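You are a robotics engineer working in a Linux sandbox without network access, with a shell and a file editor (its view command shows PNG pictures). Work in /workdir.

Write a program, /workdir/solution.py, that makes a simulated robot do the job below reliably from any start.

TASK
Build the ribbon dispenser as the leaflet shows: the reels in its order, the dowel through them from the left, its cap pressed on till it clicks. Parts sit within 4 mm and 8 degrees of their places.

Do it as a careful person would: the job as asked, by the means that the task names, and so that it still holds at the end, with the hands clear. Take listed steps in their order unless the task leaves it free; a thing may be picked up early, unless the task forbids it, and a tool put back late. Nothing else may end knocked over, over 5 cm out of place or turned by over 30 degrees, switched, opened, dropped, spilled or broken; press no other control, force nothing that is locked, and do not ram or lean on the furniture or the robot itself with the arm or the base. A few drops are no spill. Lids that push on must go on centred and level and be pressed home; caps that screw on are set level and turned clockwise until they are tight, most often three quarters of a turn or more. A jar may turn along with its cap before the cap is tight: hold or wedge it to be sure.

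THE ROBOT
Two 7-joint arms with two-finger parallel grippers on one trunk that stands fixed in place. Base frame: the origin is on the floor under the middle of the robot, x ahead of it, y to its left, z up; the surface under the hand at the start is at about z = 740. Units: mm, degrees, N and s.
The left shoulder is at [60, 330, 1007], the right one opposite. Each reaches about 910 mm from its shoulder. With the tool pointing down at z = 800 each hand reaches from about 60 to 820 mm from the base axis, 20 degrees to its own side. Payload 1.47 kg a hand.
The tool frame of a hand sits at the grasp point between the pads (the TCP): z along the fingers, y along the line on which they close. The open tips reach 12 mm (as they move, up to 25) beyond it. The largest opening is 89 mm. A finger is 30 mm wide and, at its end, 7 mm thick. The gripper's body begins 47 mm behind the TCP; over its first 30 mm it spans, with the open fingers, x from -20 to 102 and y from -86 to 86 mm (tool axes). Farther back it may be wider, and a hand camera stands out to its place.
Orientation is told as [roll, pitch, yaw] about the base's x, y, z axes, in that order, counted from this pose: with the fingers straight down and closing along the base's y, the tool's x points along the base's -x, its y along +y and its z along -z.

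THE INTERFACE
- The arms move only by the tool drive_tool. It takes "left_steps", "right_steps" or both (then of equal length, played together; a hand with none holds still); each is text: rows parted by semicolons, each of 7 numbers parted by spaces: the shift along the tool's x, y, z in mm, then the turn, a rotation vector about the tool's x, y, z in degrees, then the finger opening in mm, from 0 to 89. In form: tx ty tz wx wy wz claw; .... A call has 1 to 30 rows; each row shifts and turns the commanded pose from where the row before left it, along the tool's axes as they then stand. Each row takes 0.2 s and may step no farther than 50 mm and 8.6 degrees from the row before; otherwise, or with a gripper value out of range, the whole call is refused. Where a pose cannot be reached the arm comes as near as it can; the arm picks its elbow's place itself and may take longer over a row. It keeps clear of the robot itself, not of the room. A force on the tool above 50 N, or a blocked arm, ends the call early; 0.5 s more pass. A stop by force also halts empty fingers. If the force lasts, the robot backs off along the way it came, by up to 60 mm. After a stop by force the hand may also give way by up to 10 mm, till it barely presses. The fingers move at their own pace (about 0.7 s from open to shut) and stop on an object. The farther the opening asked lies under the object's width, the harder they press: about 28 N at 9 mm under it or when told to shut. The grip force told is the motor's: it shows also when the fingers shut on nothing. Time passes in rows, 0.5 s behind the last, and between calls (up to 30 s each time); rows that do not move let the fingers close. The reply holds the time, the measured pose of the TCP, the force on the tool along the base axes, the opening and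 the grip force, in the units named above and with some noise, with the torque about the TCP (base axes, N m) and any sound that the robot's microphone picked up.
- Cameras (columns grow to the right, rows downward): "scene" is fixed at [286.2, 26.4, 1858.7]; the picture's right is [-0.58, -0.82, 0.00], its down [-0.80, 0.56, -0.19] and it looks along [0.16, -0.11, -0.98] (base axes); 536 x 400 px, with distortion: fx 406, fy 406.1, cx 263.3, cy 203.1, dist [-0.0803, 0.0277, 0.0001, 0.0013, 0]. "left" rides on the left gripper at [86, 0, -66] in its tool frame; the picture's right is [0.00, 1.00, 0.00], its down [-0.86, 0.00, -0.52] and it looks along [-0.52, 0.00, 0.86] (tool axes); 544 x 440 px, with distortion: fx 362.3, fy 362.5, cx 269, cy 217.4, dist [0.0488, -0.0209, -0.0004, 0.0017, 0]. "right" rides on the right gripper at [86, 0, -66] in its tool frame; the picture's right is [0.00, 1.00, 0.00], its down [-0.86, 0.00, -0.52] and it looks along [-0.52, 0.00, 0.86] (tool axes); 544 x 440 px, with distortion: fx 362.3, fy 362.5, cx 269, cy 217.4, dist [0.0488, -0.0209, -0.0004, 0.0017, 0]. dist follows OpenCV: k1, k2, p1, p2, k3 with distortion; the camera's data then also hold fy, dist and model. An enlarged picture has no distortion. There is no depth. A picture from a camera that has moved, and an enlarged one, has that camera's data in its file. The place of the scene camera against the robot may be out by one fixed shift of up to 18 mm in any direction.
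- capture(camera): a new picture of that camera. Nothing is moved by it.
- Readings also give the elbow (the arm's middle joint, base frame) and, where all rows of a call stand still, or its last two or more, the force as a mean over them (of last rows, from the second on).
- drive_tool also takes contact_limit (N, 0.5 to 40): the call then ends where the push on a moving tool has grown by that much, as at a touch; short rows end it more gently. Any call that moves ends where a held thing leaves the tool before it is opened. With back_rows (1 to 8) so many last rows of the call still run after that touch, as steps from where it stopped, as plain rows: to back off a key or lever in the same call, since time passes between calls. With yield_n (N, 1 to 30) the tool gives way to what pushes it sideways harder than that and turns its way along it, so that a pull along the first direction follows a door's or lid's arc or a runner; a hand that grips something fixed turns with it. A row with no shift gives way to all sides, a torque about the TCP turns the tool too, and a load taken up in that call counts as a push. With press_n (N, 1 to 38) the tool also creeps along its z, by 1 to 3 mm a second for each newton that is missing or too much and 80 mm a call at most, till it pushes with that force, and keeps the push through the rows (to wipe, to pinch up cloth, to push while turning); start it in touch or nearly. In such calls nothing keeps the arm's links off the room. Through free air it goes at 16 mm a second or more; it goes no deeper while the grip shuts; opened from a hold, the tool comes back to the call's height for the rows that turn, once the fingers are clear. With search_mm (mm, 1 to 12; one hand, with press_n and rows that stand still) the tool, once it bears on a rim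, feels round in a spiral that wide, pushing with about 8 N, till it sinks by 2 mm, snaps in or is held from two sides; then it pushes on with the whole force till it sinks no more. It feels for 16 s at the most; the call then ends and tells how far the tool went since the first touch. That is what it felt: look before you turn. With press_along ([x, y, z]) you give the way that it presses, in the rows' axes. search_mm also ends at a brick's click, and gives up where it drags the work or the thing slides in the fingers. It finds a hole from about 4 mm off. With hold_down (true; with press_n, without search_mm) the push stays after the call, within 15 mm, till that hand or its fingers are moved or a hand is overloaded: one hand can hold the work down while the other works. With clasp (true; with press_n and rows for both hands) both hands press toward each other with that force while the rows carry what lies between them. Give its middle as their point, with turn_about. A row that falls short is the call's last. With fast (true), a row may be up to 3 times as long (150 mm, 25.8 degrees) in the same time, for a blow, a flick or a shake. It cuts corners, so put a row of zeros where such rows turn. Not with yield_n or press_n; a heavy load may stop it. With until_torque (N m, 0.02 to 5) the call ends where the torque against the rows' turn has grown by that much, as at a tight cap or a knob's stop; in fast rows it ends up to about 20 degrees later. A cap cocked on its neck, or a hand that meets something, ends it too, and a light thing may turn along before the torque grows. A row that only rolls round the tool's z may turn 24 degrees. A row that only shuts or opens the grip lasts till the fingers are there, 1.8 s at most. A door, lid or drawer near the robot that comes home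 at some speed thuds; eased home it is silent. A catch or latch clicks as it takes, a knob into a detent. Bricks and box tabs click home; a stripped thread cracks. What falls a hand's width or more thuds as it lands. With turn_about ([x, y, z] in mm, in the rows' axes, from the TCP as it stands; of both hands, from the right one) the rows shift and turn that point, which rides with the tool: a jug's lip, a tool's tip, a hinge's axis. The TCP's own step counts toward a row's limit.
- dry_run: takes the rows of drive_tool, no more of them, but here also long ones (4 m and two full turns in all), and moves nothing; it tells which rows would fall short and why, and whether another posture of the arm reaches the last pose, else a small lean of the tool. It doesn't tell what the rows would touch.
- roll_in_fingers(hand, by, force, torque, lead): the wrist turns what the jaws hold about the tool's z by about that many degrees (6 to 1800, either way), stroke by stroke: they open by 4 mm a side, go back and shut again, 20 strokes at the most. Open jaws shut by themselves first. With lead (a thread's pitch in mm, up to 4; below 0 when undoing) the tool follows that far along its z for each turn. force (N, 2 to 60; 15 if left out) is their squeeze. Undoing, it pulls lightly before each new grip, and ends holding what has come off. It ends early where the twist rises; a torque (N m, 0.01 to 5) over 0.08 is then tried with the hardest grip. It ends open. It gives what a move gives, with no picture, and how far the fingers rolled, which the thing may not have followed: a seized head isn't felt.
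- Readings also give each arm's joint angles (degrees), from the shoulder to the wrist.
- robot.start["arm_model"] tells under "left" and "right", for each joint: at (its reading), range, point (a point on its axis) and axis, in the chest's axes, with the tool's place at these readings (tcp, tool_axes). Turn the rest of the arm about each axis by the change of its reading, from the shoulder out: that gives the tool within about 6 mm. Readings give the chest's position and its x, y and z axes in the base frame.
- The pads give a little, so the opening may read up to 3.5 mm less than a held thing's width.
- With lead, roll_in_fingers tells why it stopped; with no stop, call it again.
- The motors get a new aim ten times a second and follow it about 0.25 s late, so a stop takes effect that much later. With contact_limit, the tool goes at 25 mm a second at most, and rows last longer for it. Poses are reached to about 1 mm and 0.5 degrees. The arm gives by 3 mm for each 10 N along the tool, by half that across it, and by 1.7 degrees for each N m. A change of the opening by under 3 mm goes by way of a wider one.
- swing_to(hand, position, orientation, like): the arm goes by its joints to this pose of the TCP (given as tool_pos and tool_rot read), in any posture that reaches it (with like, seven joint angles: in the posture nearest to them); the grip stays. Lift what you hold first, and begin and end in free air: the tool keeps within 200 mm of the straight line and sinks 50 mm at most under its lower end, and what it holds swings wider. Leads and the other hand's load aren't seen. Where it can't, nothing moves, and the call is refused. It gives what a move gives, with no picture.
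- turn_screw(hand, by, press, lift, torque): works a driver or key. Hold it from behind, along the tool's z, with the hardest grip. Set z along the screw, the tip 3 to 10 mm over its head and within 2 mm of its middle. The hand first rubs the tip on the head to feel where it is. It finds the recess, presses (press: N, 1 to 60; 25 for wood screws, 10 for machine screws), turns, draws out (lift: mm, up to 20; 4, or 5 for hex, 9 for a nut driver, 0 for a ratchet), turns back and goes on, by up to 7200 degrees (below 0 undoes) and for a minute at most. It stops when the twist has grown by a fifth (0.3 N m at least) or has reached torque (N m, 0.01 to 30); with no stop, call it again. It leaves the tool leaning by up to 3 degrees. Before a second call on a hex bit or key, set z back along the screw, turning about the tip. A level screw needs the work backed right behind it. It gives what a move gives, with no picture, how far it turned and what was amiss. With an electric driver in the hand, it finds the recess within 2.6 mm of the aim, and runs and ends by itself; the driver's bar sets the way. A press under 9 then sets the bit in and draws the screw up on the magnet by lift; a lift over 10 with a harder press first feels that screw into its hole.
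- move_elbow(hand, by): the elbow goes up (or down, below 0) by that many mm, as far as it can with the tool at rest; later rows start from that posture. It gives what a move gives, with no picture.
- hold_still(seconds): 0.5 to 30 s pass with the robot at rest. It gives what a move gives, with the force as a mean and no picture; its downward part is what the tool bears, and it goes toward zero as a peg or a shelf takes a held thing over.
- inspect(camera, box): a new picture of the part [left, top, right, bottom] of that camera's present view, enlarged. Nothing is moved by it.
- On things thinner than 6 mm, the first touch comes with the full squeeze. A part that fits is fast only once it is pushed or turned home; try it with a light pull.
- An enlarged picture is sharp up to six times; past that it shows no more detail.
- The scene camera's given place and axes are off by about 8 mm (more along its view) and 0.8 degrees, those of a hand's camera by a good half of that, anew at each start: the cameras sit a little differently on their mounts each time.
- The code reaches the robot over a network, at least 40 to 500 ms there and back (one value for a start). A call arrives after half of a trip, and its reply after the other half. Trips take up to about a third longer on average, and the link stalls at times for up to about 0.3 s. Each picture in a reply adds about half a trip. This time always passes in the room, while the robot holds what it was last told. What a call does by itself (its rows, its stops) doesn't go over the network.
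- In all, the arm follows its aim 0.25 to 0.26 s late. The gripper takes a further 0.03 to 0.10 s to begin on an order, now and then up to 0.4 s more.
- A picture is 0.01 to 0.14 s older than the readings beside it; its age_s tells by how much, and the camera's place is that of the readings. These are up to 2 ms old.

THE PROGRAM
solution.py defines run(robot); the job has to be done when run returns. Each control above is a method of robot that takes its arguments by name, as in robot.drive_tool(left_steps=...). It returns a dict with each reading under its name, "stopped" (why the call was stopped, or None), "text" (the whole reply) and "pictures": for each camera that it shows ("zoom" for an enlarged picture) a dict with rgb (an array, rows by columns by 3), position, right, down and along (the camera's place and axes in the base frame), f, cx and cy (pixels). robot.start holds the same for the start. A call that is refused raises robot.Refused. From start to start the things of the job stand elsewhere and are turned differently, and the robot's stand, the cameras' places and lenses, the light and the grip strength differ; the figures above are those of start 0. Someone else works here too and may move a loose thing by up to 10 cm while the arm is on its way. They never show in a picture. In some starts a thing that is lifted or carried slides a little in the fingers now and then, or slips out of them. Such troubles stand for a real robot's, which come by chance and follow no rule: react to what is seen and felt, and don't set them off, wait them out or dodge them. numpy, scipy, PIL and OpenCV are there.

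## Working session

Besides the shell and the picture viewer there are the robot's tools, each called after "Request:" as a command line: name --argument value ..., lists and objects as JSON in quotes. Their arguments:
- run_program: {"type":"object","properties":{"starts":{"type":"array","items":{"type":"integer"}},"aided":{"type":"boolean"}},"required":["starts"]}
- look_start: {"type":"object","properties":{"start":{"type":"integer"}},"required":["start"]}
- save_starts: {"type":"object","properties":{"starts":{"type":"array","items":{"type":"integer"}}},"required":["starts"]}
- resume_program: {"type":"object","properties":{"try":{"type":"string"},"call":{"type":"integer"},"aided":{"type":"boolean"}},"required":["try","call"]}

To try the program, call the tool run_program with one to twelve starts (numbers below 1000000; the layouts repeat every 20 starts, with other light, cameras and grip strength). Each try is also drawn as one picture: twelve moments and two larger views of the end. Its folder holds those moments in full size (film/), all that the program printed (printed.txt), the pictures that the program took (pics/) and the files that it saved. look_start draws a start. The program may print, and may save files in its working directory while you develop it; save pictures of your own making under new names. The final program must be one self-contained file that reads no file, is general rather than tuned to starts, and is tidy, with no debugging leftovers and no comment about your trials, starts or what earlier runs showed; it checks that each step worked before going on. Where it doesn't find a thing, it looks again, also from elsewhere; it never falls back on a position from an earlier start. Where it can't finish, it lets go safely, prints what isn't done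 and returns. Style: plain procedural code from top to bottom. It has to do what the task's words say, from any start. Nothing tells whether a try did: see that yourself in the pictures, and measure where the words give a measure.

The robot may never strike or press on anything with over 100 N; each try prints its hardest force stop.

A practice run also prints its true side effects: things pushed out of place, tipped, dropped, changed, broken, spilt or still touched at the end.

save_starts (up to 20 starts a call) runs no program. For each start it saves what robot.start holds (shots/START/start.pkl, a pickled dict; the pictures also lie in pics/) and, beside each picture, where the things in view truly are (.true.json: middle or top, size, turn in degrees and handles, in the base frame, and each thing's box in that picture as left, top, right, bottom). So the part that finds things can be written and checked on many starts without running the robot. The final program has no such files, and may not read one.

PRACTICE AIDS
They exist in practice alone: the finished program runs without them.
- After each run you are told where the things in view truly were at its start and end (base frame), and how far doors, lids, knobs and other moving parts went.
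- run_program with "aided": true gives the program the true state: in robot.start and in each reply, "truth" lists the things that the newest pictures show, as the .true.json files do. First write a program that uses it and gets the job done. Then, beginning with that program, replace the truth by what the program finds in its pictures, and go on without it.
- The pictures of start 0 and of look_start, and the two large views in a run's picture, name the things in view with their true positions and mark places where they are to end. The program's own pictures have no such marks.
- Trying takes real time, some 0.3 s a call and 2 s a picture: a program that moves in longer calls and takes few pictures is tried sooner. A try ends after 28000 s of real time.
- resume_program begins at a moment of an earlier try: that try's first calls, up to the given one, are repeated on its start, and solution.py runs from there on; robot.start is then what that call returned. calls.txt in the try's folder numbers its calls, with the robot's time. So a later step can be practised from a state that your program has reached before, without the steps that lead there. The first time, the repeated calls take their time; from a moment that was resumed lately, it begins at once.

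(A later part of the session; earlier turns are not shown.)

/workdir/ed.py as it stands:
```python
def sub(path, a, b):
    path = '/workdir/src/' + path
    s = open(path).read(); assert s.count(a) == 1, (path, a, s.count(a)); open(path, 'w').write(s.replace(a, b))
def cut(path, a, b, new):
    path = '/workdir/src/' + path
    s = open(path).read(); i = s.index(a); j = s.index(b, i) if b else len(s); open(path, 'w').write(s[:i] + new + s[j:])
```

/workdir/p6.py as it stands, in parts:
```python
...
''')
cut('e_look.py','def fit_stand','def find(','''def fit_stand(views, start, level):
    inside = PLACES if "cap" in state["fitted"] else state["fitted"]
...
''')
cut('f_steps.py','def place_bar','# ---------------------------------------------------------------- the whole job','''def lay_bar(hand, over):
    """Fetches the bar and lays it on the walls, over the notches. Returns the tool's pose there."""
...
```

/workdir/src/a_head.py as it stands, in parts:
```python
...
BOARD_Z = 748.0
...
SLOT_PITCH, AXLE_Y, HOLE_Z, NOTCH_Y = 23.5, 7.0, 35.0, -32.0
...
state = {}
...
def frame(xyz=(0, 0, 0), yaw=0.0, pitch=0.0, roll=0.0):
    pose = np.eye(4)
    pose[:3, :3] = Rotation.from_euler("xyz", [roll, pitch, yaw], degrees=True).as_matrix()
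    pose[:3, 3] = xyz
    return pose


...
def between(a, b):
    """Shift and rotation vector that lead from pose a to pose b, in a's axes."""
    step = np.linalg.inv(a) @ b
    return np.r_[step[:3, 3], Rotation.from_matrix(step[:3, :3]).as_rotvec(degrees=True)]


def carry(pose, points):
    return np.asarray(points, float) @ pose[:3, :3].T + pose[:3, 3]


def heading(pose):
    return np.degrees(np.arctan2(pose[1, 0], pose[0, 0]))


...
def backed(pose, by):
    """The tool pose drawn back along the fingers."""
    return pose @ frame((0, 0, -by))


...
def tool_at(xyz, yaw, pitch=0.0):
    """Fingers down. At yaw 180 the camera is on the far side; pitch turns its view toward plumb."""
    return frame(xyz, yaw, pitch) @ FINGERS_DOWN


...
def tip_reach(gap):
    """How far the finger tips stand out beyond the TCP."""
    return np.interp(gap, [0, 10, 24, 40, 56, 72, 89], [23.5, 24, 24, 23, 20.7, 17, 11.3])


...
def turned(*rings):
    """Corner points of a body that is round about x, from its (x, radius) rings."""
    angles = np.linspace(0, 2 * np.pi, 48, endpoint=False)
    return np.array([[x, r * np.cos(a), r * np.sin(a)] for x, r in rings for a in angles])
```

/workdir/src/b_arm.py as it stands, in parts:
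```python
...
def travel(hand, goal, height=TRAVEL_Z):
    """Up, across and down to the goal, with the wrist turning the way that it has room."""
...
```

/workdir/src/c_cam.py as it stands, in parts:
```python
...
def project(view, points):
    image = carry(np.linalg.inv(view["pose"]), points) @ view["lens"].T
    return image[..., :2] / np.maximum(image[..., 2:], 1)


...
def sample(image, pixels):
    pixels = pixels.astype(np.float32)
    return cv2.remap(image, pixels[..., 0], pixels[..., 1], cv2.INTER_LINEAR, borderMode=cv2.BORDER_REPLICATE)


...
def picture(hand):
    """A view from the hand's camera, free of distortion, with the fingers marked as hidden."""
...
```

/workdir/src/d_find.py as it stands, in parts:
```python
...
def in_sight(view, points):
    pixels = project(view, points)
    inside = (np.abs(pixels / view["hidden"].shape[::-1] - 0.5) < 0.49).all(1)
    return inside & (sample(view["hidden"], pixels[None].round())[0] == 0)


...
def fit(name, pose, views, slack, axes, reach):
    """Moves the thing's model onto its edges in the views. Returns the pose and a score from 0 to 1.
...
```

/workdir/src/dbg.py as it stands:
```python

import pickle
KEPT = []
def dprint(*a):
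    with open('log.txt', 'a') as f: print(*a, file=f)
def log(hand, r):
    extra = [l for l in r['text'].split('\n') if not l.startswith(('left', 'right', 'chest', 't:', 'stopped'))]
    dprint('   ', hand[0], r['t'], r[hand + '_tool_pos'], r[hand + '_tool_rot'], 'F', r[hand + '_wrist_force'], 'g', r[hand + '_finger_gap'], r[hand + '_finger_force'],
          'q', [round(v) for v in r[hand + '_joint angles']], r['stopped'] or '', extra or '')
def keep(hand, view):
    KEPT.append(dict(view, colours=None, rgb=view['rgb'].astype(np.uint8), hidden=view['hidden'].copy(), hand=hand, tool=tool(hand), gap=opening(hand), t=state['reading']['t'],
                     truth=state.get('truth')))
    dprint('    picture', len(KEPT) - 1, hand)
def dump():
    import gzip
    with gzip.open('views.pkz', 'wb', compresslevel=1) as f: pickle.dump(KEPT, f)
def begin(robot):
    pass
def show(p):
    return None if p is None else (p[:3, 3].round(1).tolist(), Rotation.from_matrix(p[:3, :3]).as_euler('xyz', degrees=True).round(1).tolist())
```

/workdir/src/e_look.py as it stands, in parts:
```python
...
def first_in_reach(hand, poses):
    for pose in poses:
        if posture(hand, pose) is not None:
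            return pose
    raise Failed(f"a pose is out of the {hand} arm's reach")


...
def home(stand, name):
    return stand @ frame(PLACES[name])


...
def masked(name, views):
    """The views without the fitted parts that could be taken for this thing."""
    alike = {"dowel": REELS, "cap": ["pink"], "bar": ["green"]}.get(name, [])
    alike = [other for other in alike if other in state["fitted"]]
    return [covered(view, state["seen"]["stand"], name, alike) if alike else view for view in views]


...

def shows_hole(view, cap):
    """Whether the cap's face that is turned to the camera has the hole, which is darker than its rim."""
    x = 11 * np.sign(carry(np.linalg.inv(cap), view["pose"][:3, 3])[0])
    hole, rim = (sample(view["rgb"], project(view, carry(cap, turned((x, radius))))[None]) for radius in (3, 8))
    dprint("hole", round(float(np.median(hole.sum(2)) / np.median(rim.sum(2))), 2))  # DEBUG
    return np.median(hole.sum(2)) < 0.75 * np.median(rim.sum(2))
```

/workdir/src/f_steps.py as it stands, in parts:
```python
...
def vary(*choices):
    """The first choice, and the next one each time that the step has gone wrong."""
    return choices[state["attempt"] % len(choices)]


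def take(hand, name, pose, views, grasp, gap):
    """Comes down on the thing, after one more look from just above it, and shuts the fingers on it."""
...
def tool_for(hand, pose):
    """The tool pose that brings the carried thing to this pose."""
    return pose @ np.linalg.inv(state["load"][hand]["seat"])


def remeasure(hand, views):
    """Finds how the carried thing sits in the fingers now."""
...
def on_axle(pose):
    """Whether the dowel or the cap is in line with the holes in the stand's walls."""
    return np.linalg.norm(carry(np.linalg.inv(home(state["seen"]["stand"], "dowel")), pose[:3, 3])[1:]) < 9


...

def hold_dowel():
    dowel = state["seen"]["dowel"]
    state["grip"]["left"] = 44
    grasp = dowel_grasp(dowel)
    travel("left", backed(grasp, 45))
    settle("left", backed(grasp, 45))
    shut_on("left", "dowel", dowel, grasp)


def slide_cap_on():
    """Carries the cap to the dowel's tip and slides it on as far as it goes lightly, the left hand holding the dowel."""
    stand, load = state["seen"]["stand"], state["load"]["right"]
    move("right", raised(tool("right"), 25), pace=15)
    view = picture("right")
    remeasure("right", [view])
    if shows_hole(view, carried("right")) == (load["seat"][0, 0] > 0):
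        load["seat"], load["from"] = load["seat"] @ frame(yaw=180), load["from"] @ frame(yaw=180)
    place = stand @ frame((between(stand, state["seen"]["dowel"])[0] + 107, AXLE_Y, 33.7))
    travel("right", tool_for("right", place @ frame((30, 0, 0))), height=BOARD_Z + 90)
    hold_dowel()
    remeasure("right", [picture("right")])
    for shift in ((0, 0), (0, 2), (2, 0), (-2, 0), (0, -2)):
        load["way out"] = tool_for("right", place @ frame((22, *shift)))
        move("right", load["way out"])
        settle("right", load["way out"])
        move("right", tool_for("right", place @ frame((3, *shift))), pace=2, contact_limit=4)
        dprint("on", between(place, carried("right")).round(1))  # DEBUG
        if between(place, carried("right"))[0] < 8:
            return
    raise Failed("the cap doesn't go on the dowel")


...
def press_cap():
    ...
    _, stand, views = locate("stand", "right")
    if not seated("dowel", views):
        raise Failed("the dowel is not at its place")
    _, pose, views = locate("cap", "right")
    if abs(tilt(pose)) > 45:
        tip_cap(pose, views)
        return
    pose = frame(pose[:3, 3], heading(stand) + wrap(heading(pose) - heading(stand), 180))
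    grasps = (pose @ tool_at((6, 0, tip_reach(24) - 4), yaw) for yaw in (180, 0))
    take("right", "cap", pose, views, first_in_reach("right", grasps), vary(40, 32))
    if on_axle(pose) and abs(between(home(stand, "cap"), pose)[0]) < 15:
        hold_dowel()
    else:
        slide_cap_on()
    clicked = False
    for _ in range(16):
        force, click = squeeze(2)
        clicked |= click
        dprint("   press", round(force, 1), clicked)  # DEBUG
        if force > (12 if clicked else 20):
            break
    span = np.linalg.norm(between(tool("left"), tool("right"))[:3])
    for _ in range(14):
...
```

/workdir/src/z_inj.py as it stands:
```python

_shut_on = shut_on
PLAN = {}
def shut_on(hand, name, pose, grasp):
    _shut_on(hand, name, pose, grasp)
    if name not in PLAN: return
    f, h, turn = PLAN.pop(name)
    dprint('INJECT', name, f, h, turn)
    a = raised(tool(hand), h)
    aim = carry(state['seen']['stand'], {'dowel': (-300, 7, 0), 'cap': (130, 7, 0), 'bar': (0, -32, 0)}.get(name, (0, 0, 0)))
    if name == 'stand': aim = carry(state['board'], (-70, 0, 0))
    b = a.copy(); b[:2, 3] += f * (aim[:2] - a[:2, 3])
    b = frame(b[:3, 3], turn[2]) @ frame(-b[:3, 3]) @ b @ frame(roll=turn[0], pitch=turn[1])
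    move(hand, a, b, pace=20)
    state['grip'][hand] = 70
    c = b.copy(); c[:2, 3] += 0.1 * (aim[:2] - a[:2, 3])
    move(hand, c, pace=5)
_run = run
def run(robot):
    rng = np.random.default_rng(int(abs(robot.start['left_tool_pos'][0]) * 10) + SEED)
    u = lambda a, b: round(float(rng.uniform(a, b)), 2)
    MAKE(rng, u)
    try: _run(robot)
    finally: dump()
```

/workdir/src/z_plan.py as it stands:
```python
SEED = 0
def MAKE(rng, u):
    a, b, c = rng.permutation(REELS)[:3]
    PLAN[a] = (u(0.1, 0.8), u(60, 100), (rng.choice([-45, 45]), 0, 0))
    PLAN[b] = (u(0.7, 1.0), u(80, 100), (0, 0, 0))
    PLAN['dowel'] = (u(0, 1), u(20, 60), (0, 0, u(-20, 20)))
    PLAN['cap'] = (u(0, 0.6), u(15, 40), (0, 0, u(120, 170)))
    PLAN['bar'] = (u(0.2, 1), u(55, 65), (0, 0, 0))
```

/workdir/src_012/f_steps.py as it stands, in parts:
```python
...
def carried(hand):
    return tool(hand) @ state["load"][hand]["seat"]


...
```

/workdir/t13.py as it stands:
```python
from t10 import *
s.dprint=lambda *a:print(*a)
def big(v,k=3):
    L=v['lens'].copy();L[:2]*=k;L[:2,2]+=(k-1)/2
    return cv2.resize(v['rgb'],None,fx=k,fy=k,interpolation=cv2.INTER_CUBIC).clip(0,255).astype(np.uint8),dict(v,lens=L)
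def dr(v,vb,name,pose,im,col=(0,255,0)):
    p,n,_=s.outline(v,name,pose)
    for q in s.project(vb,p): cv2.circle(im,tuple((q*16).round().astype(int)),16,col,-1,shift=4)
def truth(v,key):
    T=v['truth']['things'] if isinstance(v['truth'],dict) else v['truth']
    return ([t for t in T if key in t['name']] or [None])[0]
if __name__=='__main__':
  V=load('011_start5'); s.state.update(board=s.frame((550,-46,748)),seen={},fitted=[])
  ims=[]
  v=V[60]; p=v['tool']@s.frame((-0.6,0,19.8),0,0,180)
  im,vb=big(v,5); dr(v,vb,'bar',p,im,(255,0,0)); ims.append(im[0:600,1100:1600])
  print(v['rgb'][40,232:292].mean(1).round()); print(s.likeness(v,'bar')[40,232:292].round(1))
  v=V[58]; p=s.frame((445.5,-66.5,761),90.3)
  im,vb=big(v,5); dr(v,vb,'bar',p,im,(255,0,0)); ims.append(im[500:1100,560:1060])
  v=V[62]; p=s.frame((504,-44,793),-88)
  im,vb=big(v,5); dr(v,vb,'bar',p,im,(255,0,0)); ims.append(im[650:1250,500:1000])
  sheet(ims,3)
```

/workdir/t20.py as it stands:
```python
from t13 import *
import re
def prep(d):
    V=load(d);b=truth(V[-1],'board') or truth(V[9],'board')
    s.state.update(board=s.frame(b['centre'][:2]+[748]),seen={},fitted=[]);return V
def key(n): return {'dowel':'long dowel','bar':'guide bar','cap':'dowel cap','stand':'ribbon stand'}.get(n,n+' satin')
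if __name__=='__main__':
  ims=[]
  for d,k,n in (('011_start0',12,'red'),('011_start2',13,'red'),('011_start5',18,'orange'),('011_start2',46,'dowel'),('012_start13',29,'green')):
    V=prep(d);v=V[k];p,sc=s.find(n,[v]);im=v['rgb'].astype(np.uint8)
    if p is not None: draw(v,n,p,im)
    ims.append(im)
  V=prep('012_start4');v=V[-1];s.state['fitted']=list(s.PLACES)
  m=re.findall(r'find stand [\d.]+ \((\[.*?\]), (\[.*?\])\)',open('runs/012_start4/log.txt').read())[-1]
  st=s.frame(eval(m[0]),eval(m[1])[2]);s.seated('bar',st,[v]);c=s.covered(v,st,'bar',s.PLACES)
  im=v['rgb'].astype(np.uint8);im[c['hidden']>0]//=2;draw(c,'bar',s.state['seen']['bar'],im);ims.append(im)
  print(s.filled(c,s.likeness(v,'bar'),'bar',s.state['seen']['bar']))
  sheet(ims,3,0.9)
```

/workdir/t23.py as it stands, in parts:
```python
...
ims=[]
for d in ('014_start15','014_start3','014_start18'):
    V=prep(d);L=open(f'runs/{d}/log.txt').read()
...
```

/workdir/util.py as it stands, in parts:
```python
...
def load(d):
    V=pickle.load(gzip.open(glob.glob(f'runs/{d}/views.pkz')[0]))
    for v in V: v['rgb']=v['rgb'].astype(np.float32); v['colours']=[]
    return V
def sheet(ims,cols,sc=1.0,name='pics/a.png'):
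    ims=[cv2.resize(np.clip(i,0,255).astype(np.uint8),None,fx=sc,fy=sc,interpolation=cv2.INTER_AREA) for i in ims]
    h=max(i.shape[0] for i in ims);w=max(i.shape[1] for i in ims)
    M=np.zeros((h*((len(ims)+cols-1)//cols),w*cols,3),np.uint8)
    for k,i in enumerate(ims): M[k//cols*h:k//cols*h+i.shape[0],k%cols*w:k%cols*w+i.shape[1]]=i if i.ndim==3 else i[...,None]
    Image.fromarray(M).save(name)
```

View /workdir/pics/a.png

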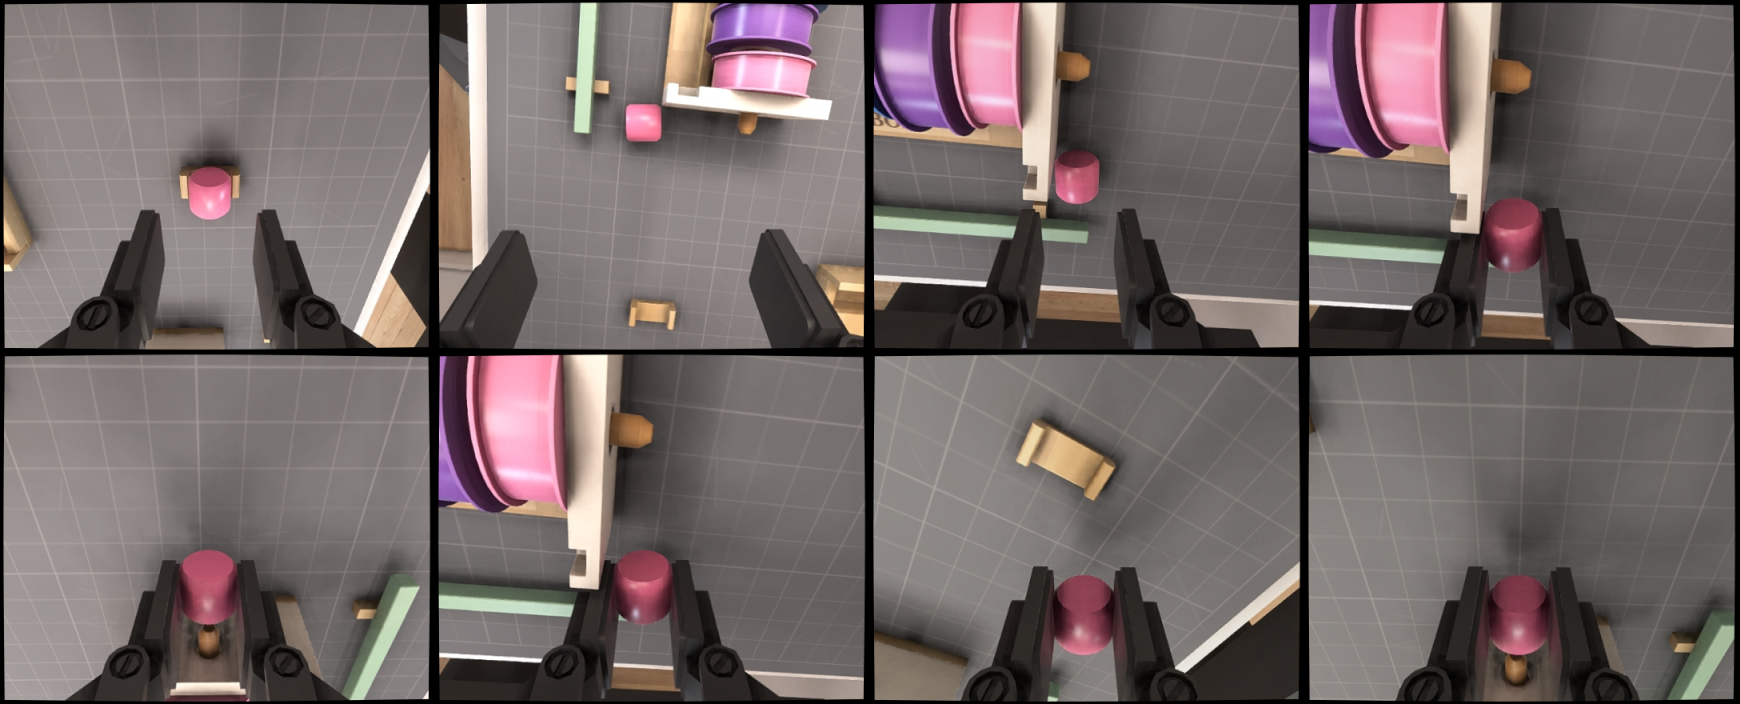

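```bash
cd /workdir && cat > t24.py <<'E'
from t20 import *
V=load('015_start0')
for k in (110,111,119,121,122,130,131):
    print(k,truth(V[k],'dowel cap'), s.tool if 0 else np.round(V[k]['tool'][:3,3]), round(s.heading(V[k]['tool'])))
ims=[]
import glob
for d in ('015_start0','015_start17','014_start3','014_start15','014_start18','014_start19'):
  V=load(d)
  for k,v in enumerate(V):
    t=truth(v,'dowel cap')
    if not t: continue
    c=np.array(t['centre']); e=v['pose'][:3,3]-c
    if np.linalg.norm(e)<420 and e[2]/np.linalg.norm(e)<0.85:
        p=s.project(v,c[None])[0]
        if 30<p[0]<510 and 30<p[1]<400 and not v['hidden'][int(p[1]),int(p[0])]:
            r=int(22*362/np.linalg.norm(e))
            im=cv2.resize(cv2.getRectSubPix(v['rgb'],(2*r,2*r),tuple(map(float,p))),(150,150),interpolation=cv2.INTER_CUBIC).clip(0,255).astype(np.uint8)
            cv2.putText(im,f"{d[-2:]} {k} {np.degrees(np.arctan2(e[1],e[0])):.0f}",(2,12),0,0.45,(255,255,0),1)
            ims.append(im)
print(len(ims))
sheet(ims[:72],12,1)
E
rm -f pics/a.png; python t24.py
```

```text
110 {'name': 'dowel cap', 'centre': [446.0, -358.0, 764.0], 'size': [24.0, 24.0, 22.0], 'yaw': -90.0, 'tilt': 88, 'foot_top_z': [751.0, 776.0]} [ 446. -305.  861.] -89
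111 {'name': 'dowel cap', 'centre': [446.0, -358.0, 764.0], 'size': [24.0, 24.0, 22.0], 'yaw': -90.0, 'tilt': 88, 'foot_top_z': [751.0, 776.0]} [ 446. -365.  830.] -91
119 {'name': 'dowel cap', 'centre': [426.0, -213.0, 760.0], 'size': [24.0, 24.0, 22.0], 'yaw': 96.0, 'tilt': 90, 'foot_top_z': [745.0, 775.0]} [ 432. -268.  858.] 96
121 {'name': 'dowel cap', 'centre': [425.0, -214.0, 786.0], 'size': [24.0, 24.0, 22.0], 'yaw': 96.0, 'tilt': 90, 'foot_top_z': [772.0, 800.0]} [ 420. -214.  805.] 6
122 {'name': 'dowel cap', 'centre': [487.0, -240.0, 782.0], 'size': [24.0, 24.0, 22.0], 'yaw': 0.0, 'tilt': 91, 'foot_top_z': [768.0, 796.0]} [ 487. -235.  802.] -90
130 {'name': 'dowel cap', 'centre': [426.0, -212.0, 785.0], 'size': [24.0, 24.0, 22.0], 'yaw': 96.0, 'tilt': 90, 'foot_top_z': [771.0, 799.0]} [ 420. -212.  804.] 6
131 {'name': 'dowel cap', 'centre': [485.0, -237.0, 782.0], 'size': [24.0, 24.0, 22.0], 'yaw': -1.0, 'tilt': 91, 'foot_top_z': [768.0, 796.0]} [ 485. -232.  801.] -91
108
```

View /workdir/pics/a.png

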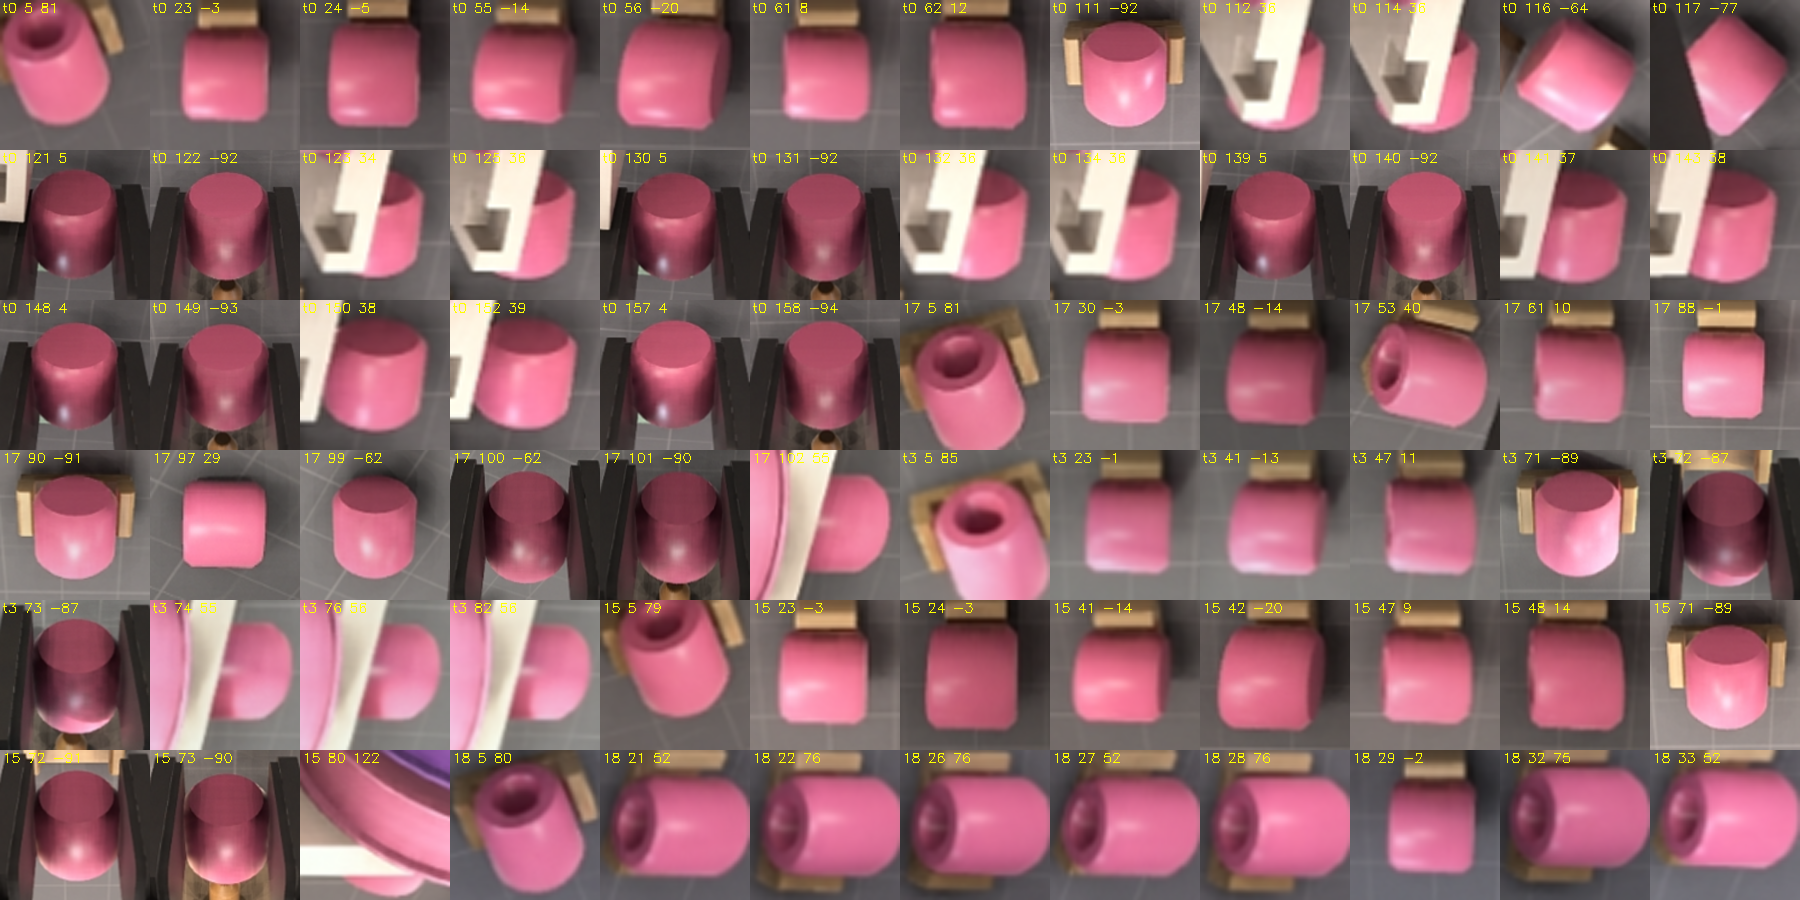

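```bash
cd /workdir && awk '/INJECT purple/{f=1} /INJECT dowel/{f=0} f' runs/015_start0/log.txt | grep -vE "^    [lr] .* \]?$|picture|elbow" | sed -e 's/ q \[[^]]*\]//' | cut -c1-200 | grep -vE "^    [lr] [0-9.]+ .* [0-9.]+ +$" | head -60; for r in 16 17; do echo == $r;  grep -A14 -E "INJECT (blue|orange|red)" <(grep -vE "^    [lr] |picture|elbow" runs/015_start$r/log.txt) | cut -c1-150; done
```

```text
INJECT purple 0.67 90.96 (np.int64(45), 0, 0)
TROUBLE 593.3 the purple slipped out of the fingers
find stand hint 0.99 ([481.0, -108.6, 748.0], [0.0, 0.0, -90.6])
seated red 0.95 [ 0.8  1.7 -0.4 -0.   1.4 -0.2]
seated orange 0.99 [ 1.   1.9 -0.4  0.   0.2 -0.6]
seated yellow 0.96 [-0.4  1.7 -0.4 -0.  -0.1  0.4]
seated green 0.96 [-0.2  2.   0.4  0.  -0.  -0. ]
seated blue 0.92 [ 1.7  1.8 -0.2  0.  -2.8  1.2]
find purple anyhow 0.0 None
find purple anyhow 0.0 None
find purple anyhow 0.0 None
find purple anyhow 0.0 None
find purple anyhow 0.0 None
find purple anyhow 0.0 None
find purple anyhow 0.0 None
find purple anyhow 0.88 ([709.4, -76.0, 759.9], [93.6, 89.5, 94.6])
find purple hint 0.99 ([712.5, -74.3, 750.7], [-15.0, 85.7, -14.8])
again purple 1.0 [-1.6  0.7  0.   0.  -0.6 -4.6] ([711.9, -74.3, 749.1], [61.7, -89.6, 23.5])
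TROUBLE 704.1 the fingers met something on the way to the purple
find stand hint 0.98 ([481.1, -108.5, 748.0], [0.0, 0.0, -90.6])
seated red 0.99 [ 0.9  1.7  0.2 -0.   1.3 -0.1]
seated orange 0.99 [ 0.9  1.8  0.1  0.   0.8 -0.6]
seated yellow 0.9 [-1.1  1.6  0.   0.   1.6  0.7]
seated green 0.98 [-0.2  2.   0.7 -0.   0.1  0.1]
seated blue 0.92 [ 2.1  1.7  0.2  0.  -3.7  0.8]
find purple hint 1.0 ([712.2, -73.6, 750.4], [74.1, 87.3, 59.1])
again purple 1.0 [-1.4  0.5  0.4  0.   2.  -2.5] ([711.8, -74.0, 749.0], [99.0, -89.3, 0.1])
held purple 0.83 [-6.2 -0.1  4.2  0.  -1.  -0. ]
again purple 0.7 [ 6.4  1.5  5.4  0.2  5.8 -1.3] ([468.7, -20.8, 909.2], [179.1, -44.6, -88.2])
find stand hint 0.95 ([479.9, -108.7, 748.0], [0.0, 0.0, -90.3])
held purple 0.84 [ 0.3 -0.1  0.3 -0.  -0.  -0. ]
above [ 0.   0.6 -0.6  0.   0.2 -0.1] 0.0
find stand hint 0.98 ([479.8, -108.8, 748.0], [0.0, 0.0, -90.3])
seated purple 0.95 [ 0.8 -2.7 -0.2  0.   0.4 -0.2]
find pink hint 0.97 ([602.0, 108.9, 782.2], [-2.9, -0.3, 90.0])
again pink 0.97 [-0.1  0.2  0.5  0.   0.2 -0. ] ([601.8, 108.8, 782.7], [0.0, -0.1, 90.0])
find stand hint 0.95 ([479.6, -108.8, 748.0], [0.0, 0.0, -90.3])
held pink 0.87 [-0.2  0.3  0.   0.   0.   0. ]
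above [ 0.6  0.4  0.   0.   0.1 -0.1] 0.0
find stand hint 0.98 ([479.8, -109.2, 748.0], [0.0, 0.0, -90.3])
seated pink 0.72 [0.5 2.1 0.3 0.  0.6 0.1]
find dowel hint 0.95 ([446.9, 104.6, 765.3], [-0.1, -0.2, -89.9])
again dowel 0.92 [ 0.1  0.2  0.3 -0.   0.1 -0.1] ([447.1, 104.6, 765.6], [0.0, -0.1, -90.0])
== 16
INJECT orange 0.83 89.09 (0, 0, 0)
TROUBLE 206.2 the orange slipped out of the fingers
find stand hint 0.86 ([536.8, -114.8, 748.0], [0.0, 0.0, -89.0])
seated red 0.95 [ 0.6  1.9  0.7  0.   1.2 -0. ]
find orange anyhow 0.9 ([564.0, -176.0, 791.4], [-1.1, 40.1, -88.6])
find orange hint 0.99 ([563.8, -176.3, 791.3], [1.0, 40.4, -89.3])
again orange 0.95 [-0.   0.5 -0.5 -0.   1.8  0.3] ([563.3, -175.9, 790.9], [-0.3, -38.6, 91.1])
held orange 0.84 [ 0.6  0.  -0.8 -0.  -1.  -0. ]
again orange 0.83 [-0.5  0.2 -1.   0.  -0.8 -1.8] ([468.7, -20.3, 907.9], [177.3, -58.1, -86.6])
find stand hint 0.93 ([537.5, -114.1, 748.0], [0.0, 0.0, -89.6])
held orange 0.99 [ 1.6  0.1  0.5 -0.   0.6  0. ]
above [ 1.1  0.2  0.4 -0.3 -0.1  0.4] 0.0
find stand hint 0.94 ([537.2, -113.9, 748.0], [0.0, 0.0, -89.7])
seated orange 0.97 [ 0.5  0.9 -0.  -0.  -0.7 -0.3]
find yellow hint 0.95 ([664.7, 62.6, 781.2], [-1.4, -0.2, 89.3])
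--
INJECT blue 0.5 76.69 (np.int64(-45), 0, 0)
TROUBLE 390.1 the blue slipped out of the fingers
find stand hint 0.98 ([536.5, -114.9, 748.0], [0.0, 0.0, -89.0])
seated red 0.96 [ 0.4  1.9 -0.2 -0.   0.4  0.3]
seated orange 0.97 [ 0.2 -0.  -0.3 -0.  -0.3 -0.4]
seated yellow 0.82 [-0.6  1.8 -0.2 -0.  -0.2  0.2]
seated green 0.95 [-0.1  1.9  0.7  0.  -0.  -0.1]
find blue laid out 0.85 ([600.8, -315.5, 759.4], [4.4, -42.4, 58.1])
find blue anyhow 0.88 ([599.9, -316.7, 758.4], [-42.7, 86.4, -40.4])
again blue 0.85 [-0.3  0.1 -0.1 -0.  -0.7 -0.1] ([599.8, -316.7, 758.2], [25.4, -87.0, 134.2])
held blue 1.0 [ 0.5  0.3 -0.  -0.  -2.1  0. ]
again blue 0.87 [-0.6  0.1 -0.4  0.  -0.1  0. ] ([470.0, -19.9, 908.8], [179.8, -38.0, -89.8])
find stand hint 0.92 ([537.4, -113.8, 748.0], [0.0, 0.0, -89.7])
held blue 0.94 [ 0.7 -0.2 -0.5 -0.  -0.1  0. ]
above [ 1.  -0.5  0.3 -0.2 -0.1 -0.2] 0.0
== 17
INJECT red 0.77 93.41 (0, 0, 0)
TROUBLE 154.4 the red slipped out of the fingers
find red anyhow 0.87 ([556.3, 266.0, 783.4], [13.8, 45.1, 89.2])
find red hint 0.98 ([556.3, 266.1, 783.0], [1.1, 44.9, 90.2])
again red 0.99 [ 0.2 -0.1  0.2  0.   0.4 -0.2] ([556.3, 266.1, 783.4], [-19.7, -44.6, -90.3])
held red 1.0 [ 0.5 -0.6  0.4  0.   0.1  0. ]
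again red 0.86 [ 0.3 -0.1  0.4 -0.   0.2  0.7] ([469.5, 17.7, 908.1], [-178.8, -55.3, 88.7])
find stand hint 0.86 ([437.8, -14.2, 748.0], [0.0, 0.0, -89.4])
held red 0.92 [-2.  -0.4  4.1 -0.  -0.   0. ]
above [-0.1 -0.2  0.6  0.1  0.3 -0.2] 0.0
find stand hint 0.92 ([437.9, -14.2, 748.0], [0.0, 0.0, -89.4])
seated red 0.96 [-0.1  1.8  0.1  0.   1.  -0.7]
find orange hint 0.82 ([552.0, -268.7, 774.1], [0.3, -0.9, 89.6])
again orange 0.87 [-0.2 -0.9 -0.1  0.   0.2  0.3] ([552.9, -268.9, 773.9], [0.0, -0.7, 89.8])
find stand hint 0.86 ([437.6, -14.0, 748.0], [0.0, 0.0, -89.4])
--
INJECT blue 0.38 87.62 (np.int64(45), 0, 0)
TROUBLE 398.1 the blue slipped out of the fingers
find stand hint 0.96 ([437.3, -15.1, 748.0], [0.0, 0.0, -89.9])
seated red 0.97 [-0.2  1.8 -0.6  0.   0.1 -0.6]
seated orange 0.95 [ 0.2  1.9 -0.4  0.  -0.2 -1.1]
seated yellow 0.89 [-1.1  2.1 -0.7  0.   2.3 -0.5]
seated green 0.95 [ 0.9  1.7  0.7 -0.   0.1  0.2]
find blue anyhow 0.89 ([511.9, -144.4, 758.2], [61.6, 88.1, 70.6])
again blue 0.97 [-0.6  0.4  0.1  0.   0.7 -3. ] ([512.1, -144.8, 757.5], [38.4, -87.9, 152.2])
held blue 1.0 [ 1.1  0.4  0.3 -0.  -1.4  0. ]
again blue 0.82 [ 0.2  0.3  0.1 -0.  -0.1  1.5] ([469.5, -19.6, 908.4], [-178.8, -38.7, -91.9])
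find stand hint 0.88 ([437.2, -15.0, 748.0], [0.0, 0.0, -89.9])
held blue 0.97 [-0.4  0.6 -0.5  0.  -0.1 -0. ]
above [ 0.4 -0.2 -0.3 -0.2 -0.2  0.1] 0.0
find stand hint 0.97 ([437.3, -15.0, 748.0], [0.0, 0.0, -89.9])
```

```bash
cd /workdir && cat > t24.py <<'E'
from t20 import *
import glob,os
s.dprint=lambda *a:None
out=[]
for d in sorted(glob.glob('runs/01[2345]_*')):
  d=os.path.basename(d)
  try: V=prep(d)
  except Exception as ex: continue
  for k,v in enumerate(V):
    t=truth(v,'dowel cap')
    if not t or t['centre'][2]>770 or t['yaw']>-80 or t['yaw']<-100: continue
    c=np.array(t['centre']); e=v['pose'][:3,3]-c
    p=s.frame(c,t['yaw']); l=s.carry(np.linalg.inv(p),v['pose'][:3,3])
    cosv=abs(l[0])/np.linalg.norm(l)
    if np.linalg.norm(e)<330 and cosv>0.35 and s.in_sight(v,c[None])[0]:
        p,sc=s.fit('cap',p,[v],(5,5,1,0,2,5),p,10)
        if sc<0.7: continue
        x = 11 * np.sign(l[0])
        hole, rim = (s.sample(v["rgb"], s.project(v, s.carry(p, s.turned((x, radius))))[None]) for radius in (3, 8))
        out.append((int(x),round(float(np.median(hole.sum(2)) / np.median(rim.sum(2))),2),round(float(cosv),2),int(np.linalg.norm(e)),d,k))
for o in sorted(out): print(*o)
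E
python t24.py | awk '{printf "%s | ", $0; if (NR%4==0) print ""}'
```

```text
-11 0.51 0.72 306 014_start3 5 | -11 0.54 0.72 307 012_start3 5 | -11 0.57 0.72 309 012_start1 5 | -11 0.59 0.73 310 012_start13 5 | 
-11 0.6 0.72 305 012_start11 5 | -11 0.61 0.72 304 014_start18 5 | -11 0.61 0.72 307 013_start1 5 | -11 0.63 0.72 304 012_start12 5 | 
-11 0.63 0.72 308 012_start4 5 | -11 0.65 0.73 307 013_start14 5 | -11 0.66 0.72 309 012_start9 5 | -11 0.66 0.73 305 012_start6 5 | 
-11 0.67 0.72 306 015_start17 5 | -11 0.67 0.73 313 015_start0 5 | -11 0.69 0.72 305 015_start16 5 | -11 0.69 0.73 309 014_start19 5 | 
-11 0.7 0.72 310 014_start15 5 | -11 0.74 0.61 313 015_start16 30 | -11 0.78 0.58 301 014_start3 6 | -11 0.78 0.72 311 012_start10 5 | 
-11 0.78 0.73 312 012_start7 5 | -11 0.79 0.58 301 012_start3 6 | -11 0.79 0.59 304 014_start15 6 | -11 0.8 0.59 302 012_start13 6 | 
-11 0.83 0.52 317 012_start13 11 | -11 0.83 0.59 303 014_start19 6 | -11 0.84 0.59 302 012_start10 6 | -11 0.85 0.41 239 015_start16 56 | 
-11 0.86 0.58 302 012_start6 6 | -11 0.86 0.59 303 015_start16 6 | -11 0.87 0.59 304 012_start4 6 | -11 0.88 0.53 286 012_start4 12 | 
-11 0.88 0.58 302 012_start12 6 | -11 0.89 0.5 273 015_start17 53 | -11 0.9 0.59 303 015_start17 6 | -11 0.91 0.51 297 014_start18 27 | 
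-11 0.92 0.53 286 012_start4 11 | -11 0.93 0.51 298 014_start18 63 | -11 0.93 0.58 300 014_start18 6 | -11 0.94 0.51 297 014_start18 21 | 
-11 0.94 0.52 290 014_start18 26 | -11 0.94 0.52 298 014_start18 57 | -11 0.95 0.52 288 014_start18 44 | -11 0.95 0.52 298 014_start18 39 | 
-11 0.95 0.53 285 014_start18 50 | -11 0.95 0.53 286 014_start18 52 | -11 0.95 0.53 287 014_start18 56 | -11 0.95 0.53 287 014_start18 62 | 
-11 0.95 0.53 290 014_start18 64 | -11 0.96 0.53 285 014_start18 74 | -11 0.96 0.53 287 014_start18 58 | -11 0.96 0.53 288 014_start18 22 | 
-11 0.96 0.53 289 014_start18 28 | -11 0.97 0.53 289 014_start18 46 | -11 0.97 0.53 297 014_start18 51 | -11 0.99 0.52 285 014_start18 32 | 
-11 0.99 0.52 289 014_start18 40 | -11 0.99 0.53 290 014_start18 38 | -11 1.0 0.52 295 014_start18 73 | -11 1.0 0.53 286 014_start18 34 | 
-11 1.01 0.51 299 014_start18 45 | -11 1.01 0.52 296 014_start18 33 | -11 1.02 0.52 297 014_start18 71 | -11 1.03 0.53 287 014_start18 72 | 
-11 1.05 0.4 316 013_start14 19 | 11 0.99 0.37 190 015_start0 109 | 11 0.99 0.38 185 014_start3 69 | 11 0.99 0.55 163 014_start19 71 | 
11 0.99 0.56 160 014_start15 71 | 11 0.99 0.56 168 015_start16 94 | 11 0.99 0.57 153 014_start18 77 | 11 0.99 0.58 153 012_start12 49 | 
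11 1.0 0.37 197 015_start16 92 | 11 1.0 0.56 168 012_start9 49 | 11 1.0 0.57 153 013_start14 87 | 11 1.0 0.57 160 012_start6 53 | 
11 1.0 0.57 166 015_start0 111 | 11 1.0 0.58 152 012_start11 49 | 11 1.0 0.58 152 015_start17 90 | 11 1.0 0.58 156 014_start3 71 | 
11 1.0 0.59 165 012_start7 54 | 11 1.0 0.59 169 012_start10 52 | 11 1.01 0.56 153 012_start4 50 | 11 1.01 0.57 154 012_start13 55 | 
```

```bash
cd /workdir && python - <<'E'
s=open('t24.py').read()
s=s.replace("t['centre'][2]>770 or t['yaw']>-80 or t['yaw']<-100","t['centre'][2]>770 or t['yaw']>-80 or t['yaw']<-100")
s=s.replace("out.append((int(x),round(float(np.median(hole.sum(2)) / np.median(rim.sum(2))),2),round(float(cosv),2),int(np.linalg.norm(e)),d,k))",
"face=s.sample(v['rgb'], s.project(v, s.carry(p, s.turned(*[(x,r) for r in (1.5,3,4.5,6,7.5)])))[None]).sum(2)\n        lo,hi=np.percentile(face,(10,90))\n        out.append((int(x),round(float(lo/hi),2),round(float(cosv),2),int(np.linalg.norm(e))))")
open('t24.py','w').write(s)
E
python t24.py | awk '{printf "%s | ", $0; if (NR%8==0) print ""}'
```

```text
-11 0.33 0.72 306 | -11 0.35 0.72 307 | -11 0.4 0.73 310 | -11 0.44 0.58 301 | -11 0.44 0.72 304 | -11 0.44 0.72 305 | -11 0.44 0.73 305 | -11 0.45 0.58 301 | 
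-11 0.45 0.72 304 | -11 0.45 0.72 305 | -11 0.45 0.72 307 | -11 0.46 0.72 311 | -11 0.47 0.72 308 | -11 0.47 0.72 309 | -11 0.47 0.72 310 | -11 0.48 0.61 313 | 
-11 0.48 0.72 309 | -11 0.48 0.73 313 | -11 0.49 0.72 306 | -11 0.49 0.73 307 | -11 0.49 0.73 309 | -11 0.49 0.73 312 | -11 0.51 0.5 273 | -11 0.51 0.52 317 | 
-11 0.54 0.52 295 | -11 0.55 0.58 302 | -11 0.56 0.4 316 | -11 0.56 0.41 239 | -11 0.56 0.52 297 | -11 0.56 0.59 302 | -11 0.57 0.51 297 | -11 0.57 0.52 298 | 
-11 0.57 0.53 297 | -11 0.57 0.58 300 | -11 0.57 0.59 303 | -11 0.57 0.59 304 | -11 0.58 0.52 298 | -11 0.58 0.59 303 | -11 0.59 0.51 297 | -11 0.6 0.51 299 | 
-11 0.6 0.52 296 | -11 0.6 0.58 302 | -11 0.6 0.59 302 | -11 0.6 0.59 303 | -11 0.61 0.53 290 | -11 0.61 0.59 304 | -11 0.62 0.52 285 | -11 0.62 0.53 286 | 
-11 0.62 0.53 287 | -11 0.63 0.51 298 | -11 0.63 0.52 290 | -11 0.63 0.53 285 | -11 0.63 0.53 286 | -11 0.63 0.53 289 | -11 0.64 0.53 287 | -11 0.64 0.53 287 | 
-11 0.65 0.52 288 | -11 0.65 0.53 285 | -11 0.65 0.53 286 | -11 0.65 0.53 287 | -11 0.65 0.53 289 | -11 0.66 0.53 286 | -11 0.66 0.53 290 | -11 0.67 0.52 289 | 
-11 0.67 0.53 288 | 11 0.85 0.38 185 | 11 0.86 0.37 190 | 11 0.86 0.37 197 | 11 0.9 0.55 163 | 11 0.91 0.56 153 | 11 0.91 0.56 168 | 11 0.91 0.57 153 | 
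11 0.91 0.57 153 | 11 0.91 0.57 154 | 11 0.91 0.57 160 | 11 0.91 0.58 152 | 11 0.91 0.58 152 | 11 0.91 0.58 153 | 11 0.91 0.58 156 | 11 0.91 0.59 169 | 
11 0.92 0.56 168 | 11 0.92 0.59 165 | 11 0.93 0.56 160 | 11 0.93 0.57 166 | 
```

```bash
cd /workdir && python - <<'E'
from ed import *
cut('e_look.py','def shows_hole',None,'''def shows_hole(view, cap):
    """Whether the cap's face that is turned to the camera has the hole. The closed face is evenly lit."""
    x = 11 * np.sign(carry(np.linalg.inv(cap), view["pose"][:3, 3])[0])
    face = carry(cap, turned(*[(x, radius) for radius in (1.5, 3, 4.5, 6, 7.5)]))
    dark, light = np.percentile(sample(view["rgb"], project(view, face)[None]).sum(2), (10, 90))
    dprint("hole", round(float(dark / light), 2))  # DEBUG
    return dark < 0.78 * light
''')
sub('f_steps.py','''    view = picture("right")
    remeasure("right", [view])
    if shows_hole(view, carried("right")) == (load["seat"][0, 0] > 0):
        load["seat"], load["from"] = load["seat"] @ frame(yaw=180), load["from"] @ frame(yaw=180)
    place = stand @ frame((between(stand, state["seen"]["dowel"])[0] + 107, AXLE_Y, 33.7))
    travel("right", tool_for("right", place @ frame((30, 0, 0))), height=BOARD_Z + 90)
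    hold_dowel()
''','''    place = stand @ frame((between(stand, state["seen"]["dowel"])[0] + 107, AXLE_Y, 33.7))
    beside_stand = between(place, carried("right"))[0] > 40
    travel("right", tool_for("right", place @ frame((30, 0, 0))), height=BOARD_Z + (55 if beside_stand else 105))
    hold_dowel()
''')
sub('f_steps.py','''def hold_dowel():''','''def cap_grasp(pose):
    """The fingers are wider than the cap is long, so they stand out at its closed end, away from the wall."""
    return first_in_reach("right", (pose @ tool_at((6, 0, tip_reach(24) - 4), yaw) for yaw in (180, 0)))


def hole_first(pose, views):
    """The cap's pose, turned round if a look at one end shows that its x points toward the hole."""
    travel("right", backed(cap_grasp(pose), 50), height=BOARD_Z + 120)
    view = picture("right")
    pose, _ = fit("cap", pose, masked("cap", views + [view]), (5, 5, 5, 0, 3, 5), pose, 10)
    ahead = between(pose, view["pose"])[0] > 0
    return pose @ frame(yaw=180) if shows_hole(view, pose) == ahead else pose


def hold_dowel():''')
sub('f_steps.py','''    grasps = (pose @ tool_at((6, 0, tip_reach(24) - 4), yaw) for yaw in (180, 0))
    take("right", "cap", pose, views, first_in_reach("right", grasps), vary(40, 32))
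    if on_axle(pose) and abs(between(home(stand, "cap"), pose)[0]) < 15:
        hold_dowel()
    else:
        slide_cap_on()
''','''    on_dowel = on_axle(pose) and abs(between(home(stand, "cap"), pose)[0]) < 15
    if not on_dowel:
        pose = hole_first(pose, views)
    take("right", "cap", pose, views, cap_grasp(pose), vary(40, 32))
    hold_dowel() if on_dowel else slide_cap_on()
''')
E
grep -n "def slide_cap_on" -A22 src/f_steps.py
```

```text
319:def slide_cap_on():
320-    """Carries the cap to the dowel's tip and slides it on as far as it goes lightly, the left hand holding the dowel."""
321-    stand, load = state["seen"]["stand"], state["load"]["right"]
322-    move("right", raised(tool("right"), 25), pace=15)
323-    place = stand @ frame((between(stand, state["seen"]["dowel"])[0] + 107, AXLE_Y, 33.7))
324-    beside_stand = between(place, carried("right"))[0] > 40
325-    travel("right", tool_for("right", place @ frame((30, 0, 0))), height=BOARD_Z + (55 if beside_stand else 105))
326-    hold_dowel()
327-    remeasure("right", [picture("right")])
328-    for shift in ((0, 0), (0, 2), (2, 0), (-2, 0), (0, -2)):
329-        load["way out"] = tool_for("right", place @ frame((22, *shift)))
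330-        move("right", load["way out"])
331-        settle("right", load["way out"])
332-        move("right", tool_for("right", place @ frame((3, *shift))), pace=2, contact_limit=4)
333-        dprint("on", between(place, carried("right")).round(1))  # DEBUG
334-        if between(place, carried("right"))[0] < 8:
335-            return
336-    raise Failed("the cap doesn't go on the dowel")
337-
338-
339-def squeeze(by):
340-    """Both hands move toward each other. Returns the force between them and whether a click was heard."""
341-    clicked = False
```

```bash
cd /workdir && python - <<'E'
from ed import *
sub('f_steps.py','''    beside_stand = between(place, carried("right"))[0] > 40
    travel("right", tool_for("right", place @ frame((30, 0, 0))), height=BOARD_Z + (55 if beside_stand else 105))
''','''    along, across = between(place, carried("right"))[:2]
    clear_way = along > 40 and abs(across) < 65
    travel("right", tool_for("right", place @ frame((30, 0, 0))), height=BOARD_Z + (55 if clear_way else 105))
''')
import pickle
k={n:pickle.load(open(f'shots/{n}/start.pkl','rb'))['left_tool_pos'][0] for n in (1,14,2,8)}
print(k)
open('src/z_plan.py','w').write('''SEED = 0
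KEYS = %r
def MAKE(rng, u, x):
    n = min(KEYS, key=lambda n: abs(KEYS[n] - x))
    PLAN.update({1: {'stand': (0.4, 70, (0, 0, 30)), 'cap': (0.3, 14, (0, 0, 178)), 'bar': (0.9, 60, (0, 0, 0))},
                 14: {'cap': (0.3, 18, (0, 65, 0)), 'bar': (0.93, 52, (0, 0, 3))},
                 2: {'stand': (0.2, 60, (0, 0, -40)), 'pink': (0.93, 100, (0, 0, 20)), 'dowel': (1.5, 80, (0, 0, 0)), 'cap': (0.6, 25, (0, 0, 0)), 'bar': (1.0, 70, (0, 0, 10))},
                 8: {'red': (0.95, 80, (0, 0, 0)), 'yellow': (0.9, 80, (0, 0, 0)), 'cap': (0.1, 25, (0, 0, 0)), 'bar': (0.7, 70, (0, 0, 0))}}[n])
''' % k)
sub('z_inj.py','MAKE(rng, u)',"MAKE(rng, u, robot.start['left_tool_pos'][0])")
E
./mk.sh e_look.py dbg.py f_steps.py z_inj.py z_plan.py; python -c "import solution"
```

```text
{1: 380.7, 14: 462.7, 2: 496.6, 8: 488.9}
```

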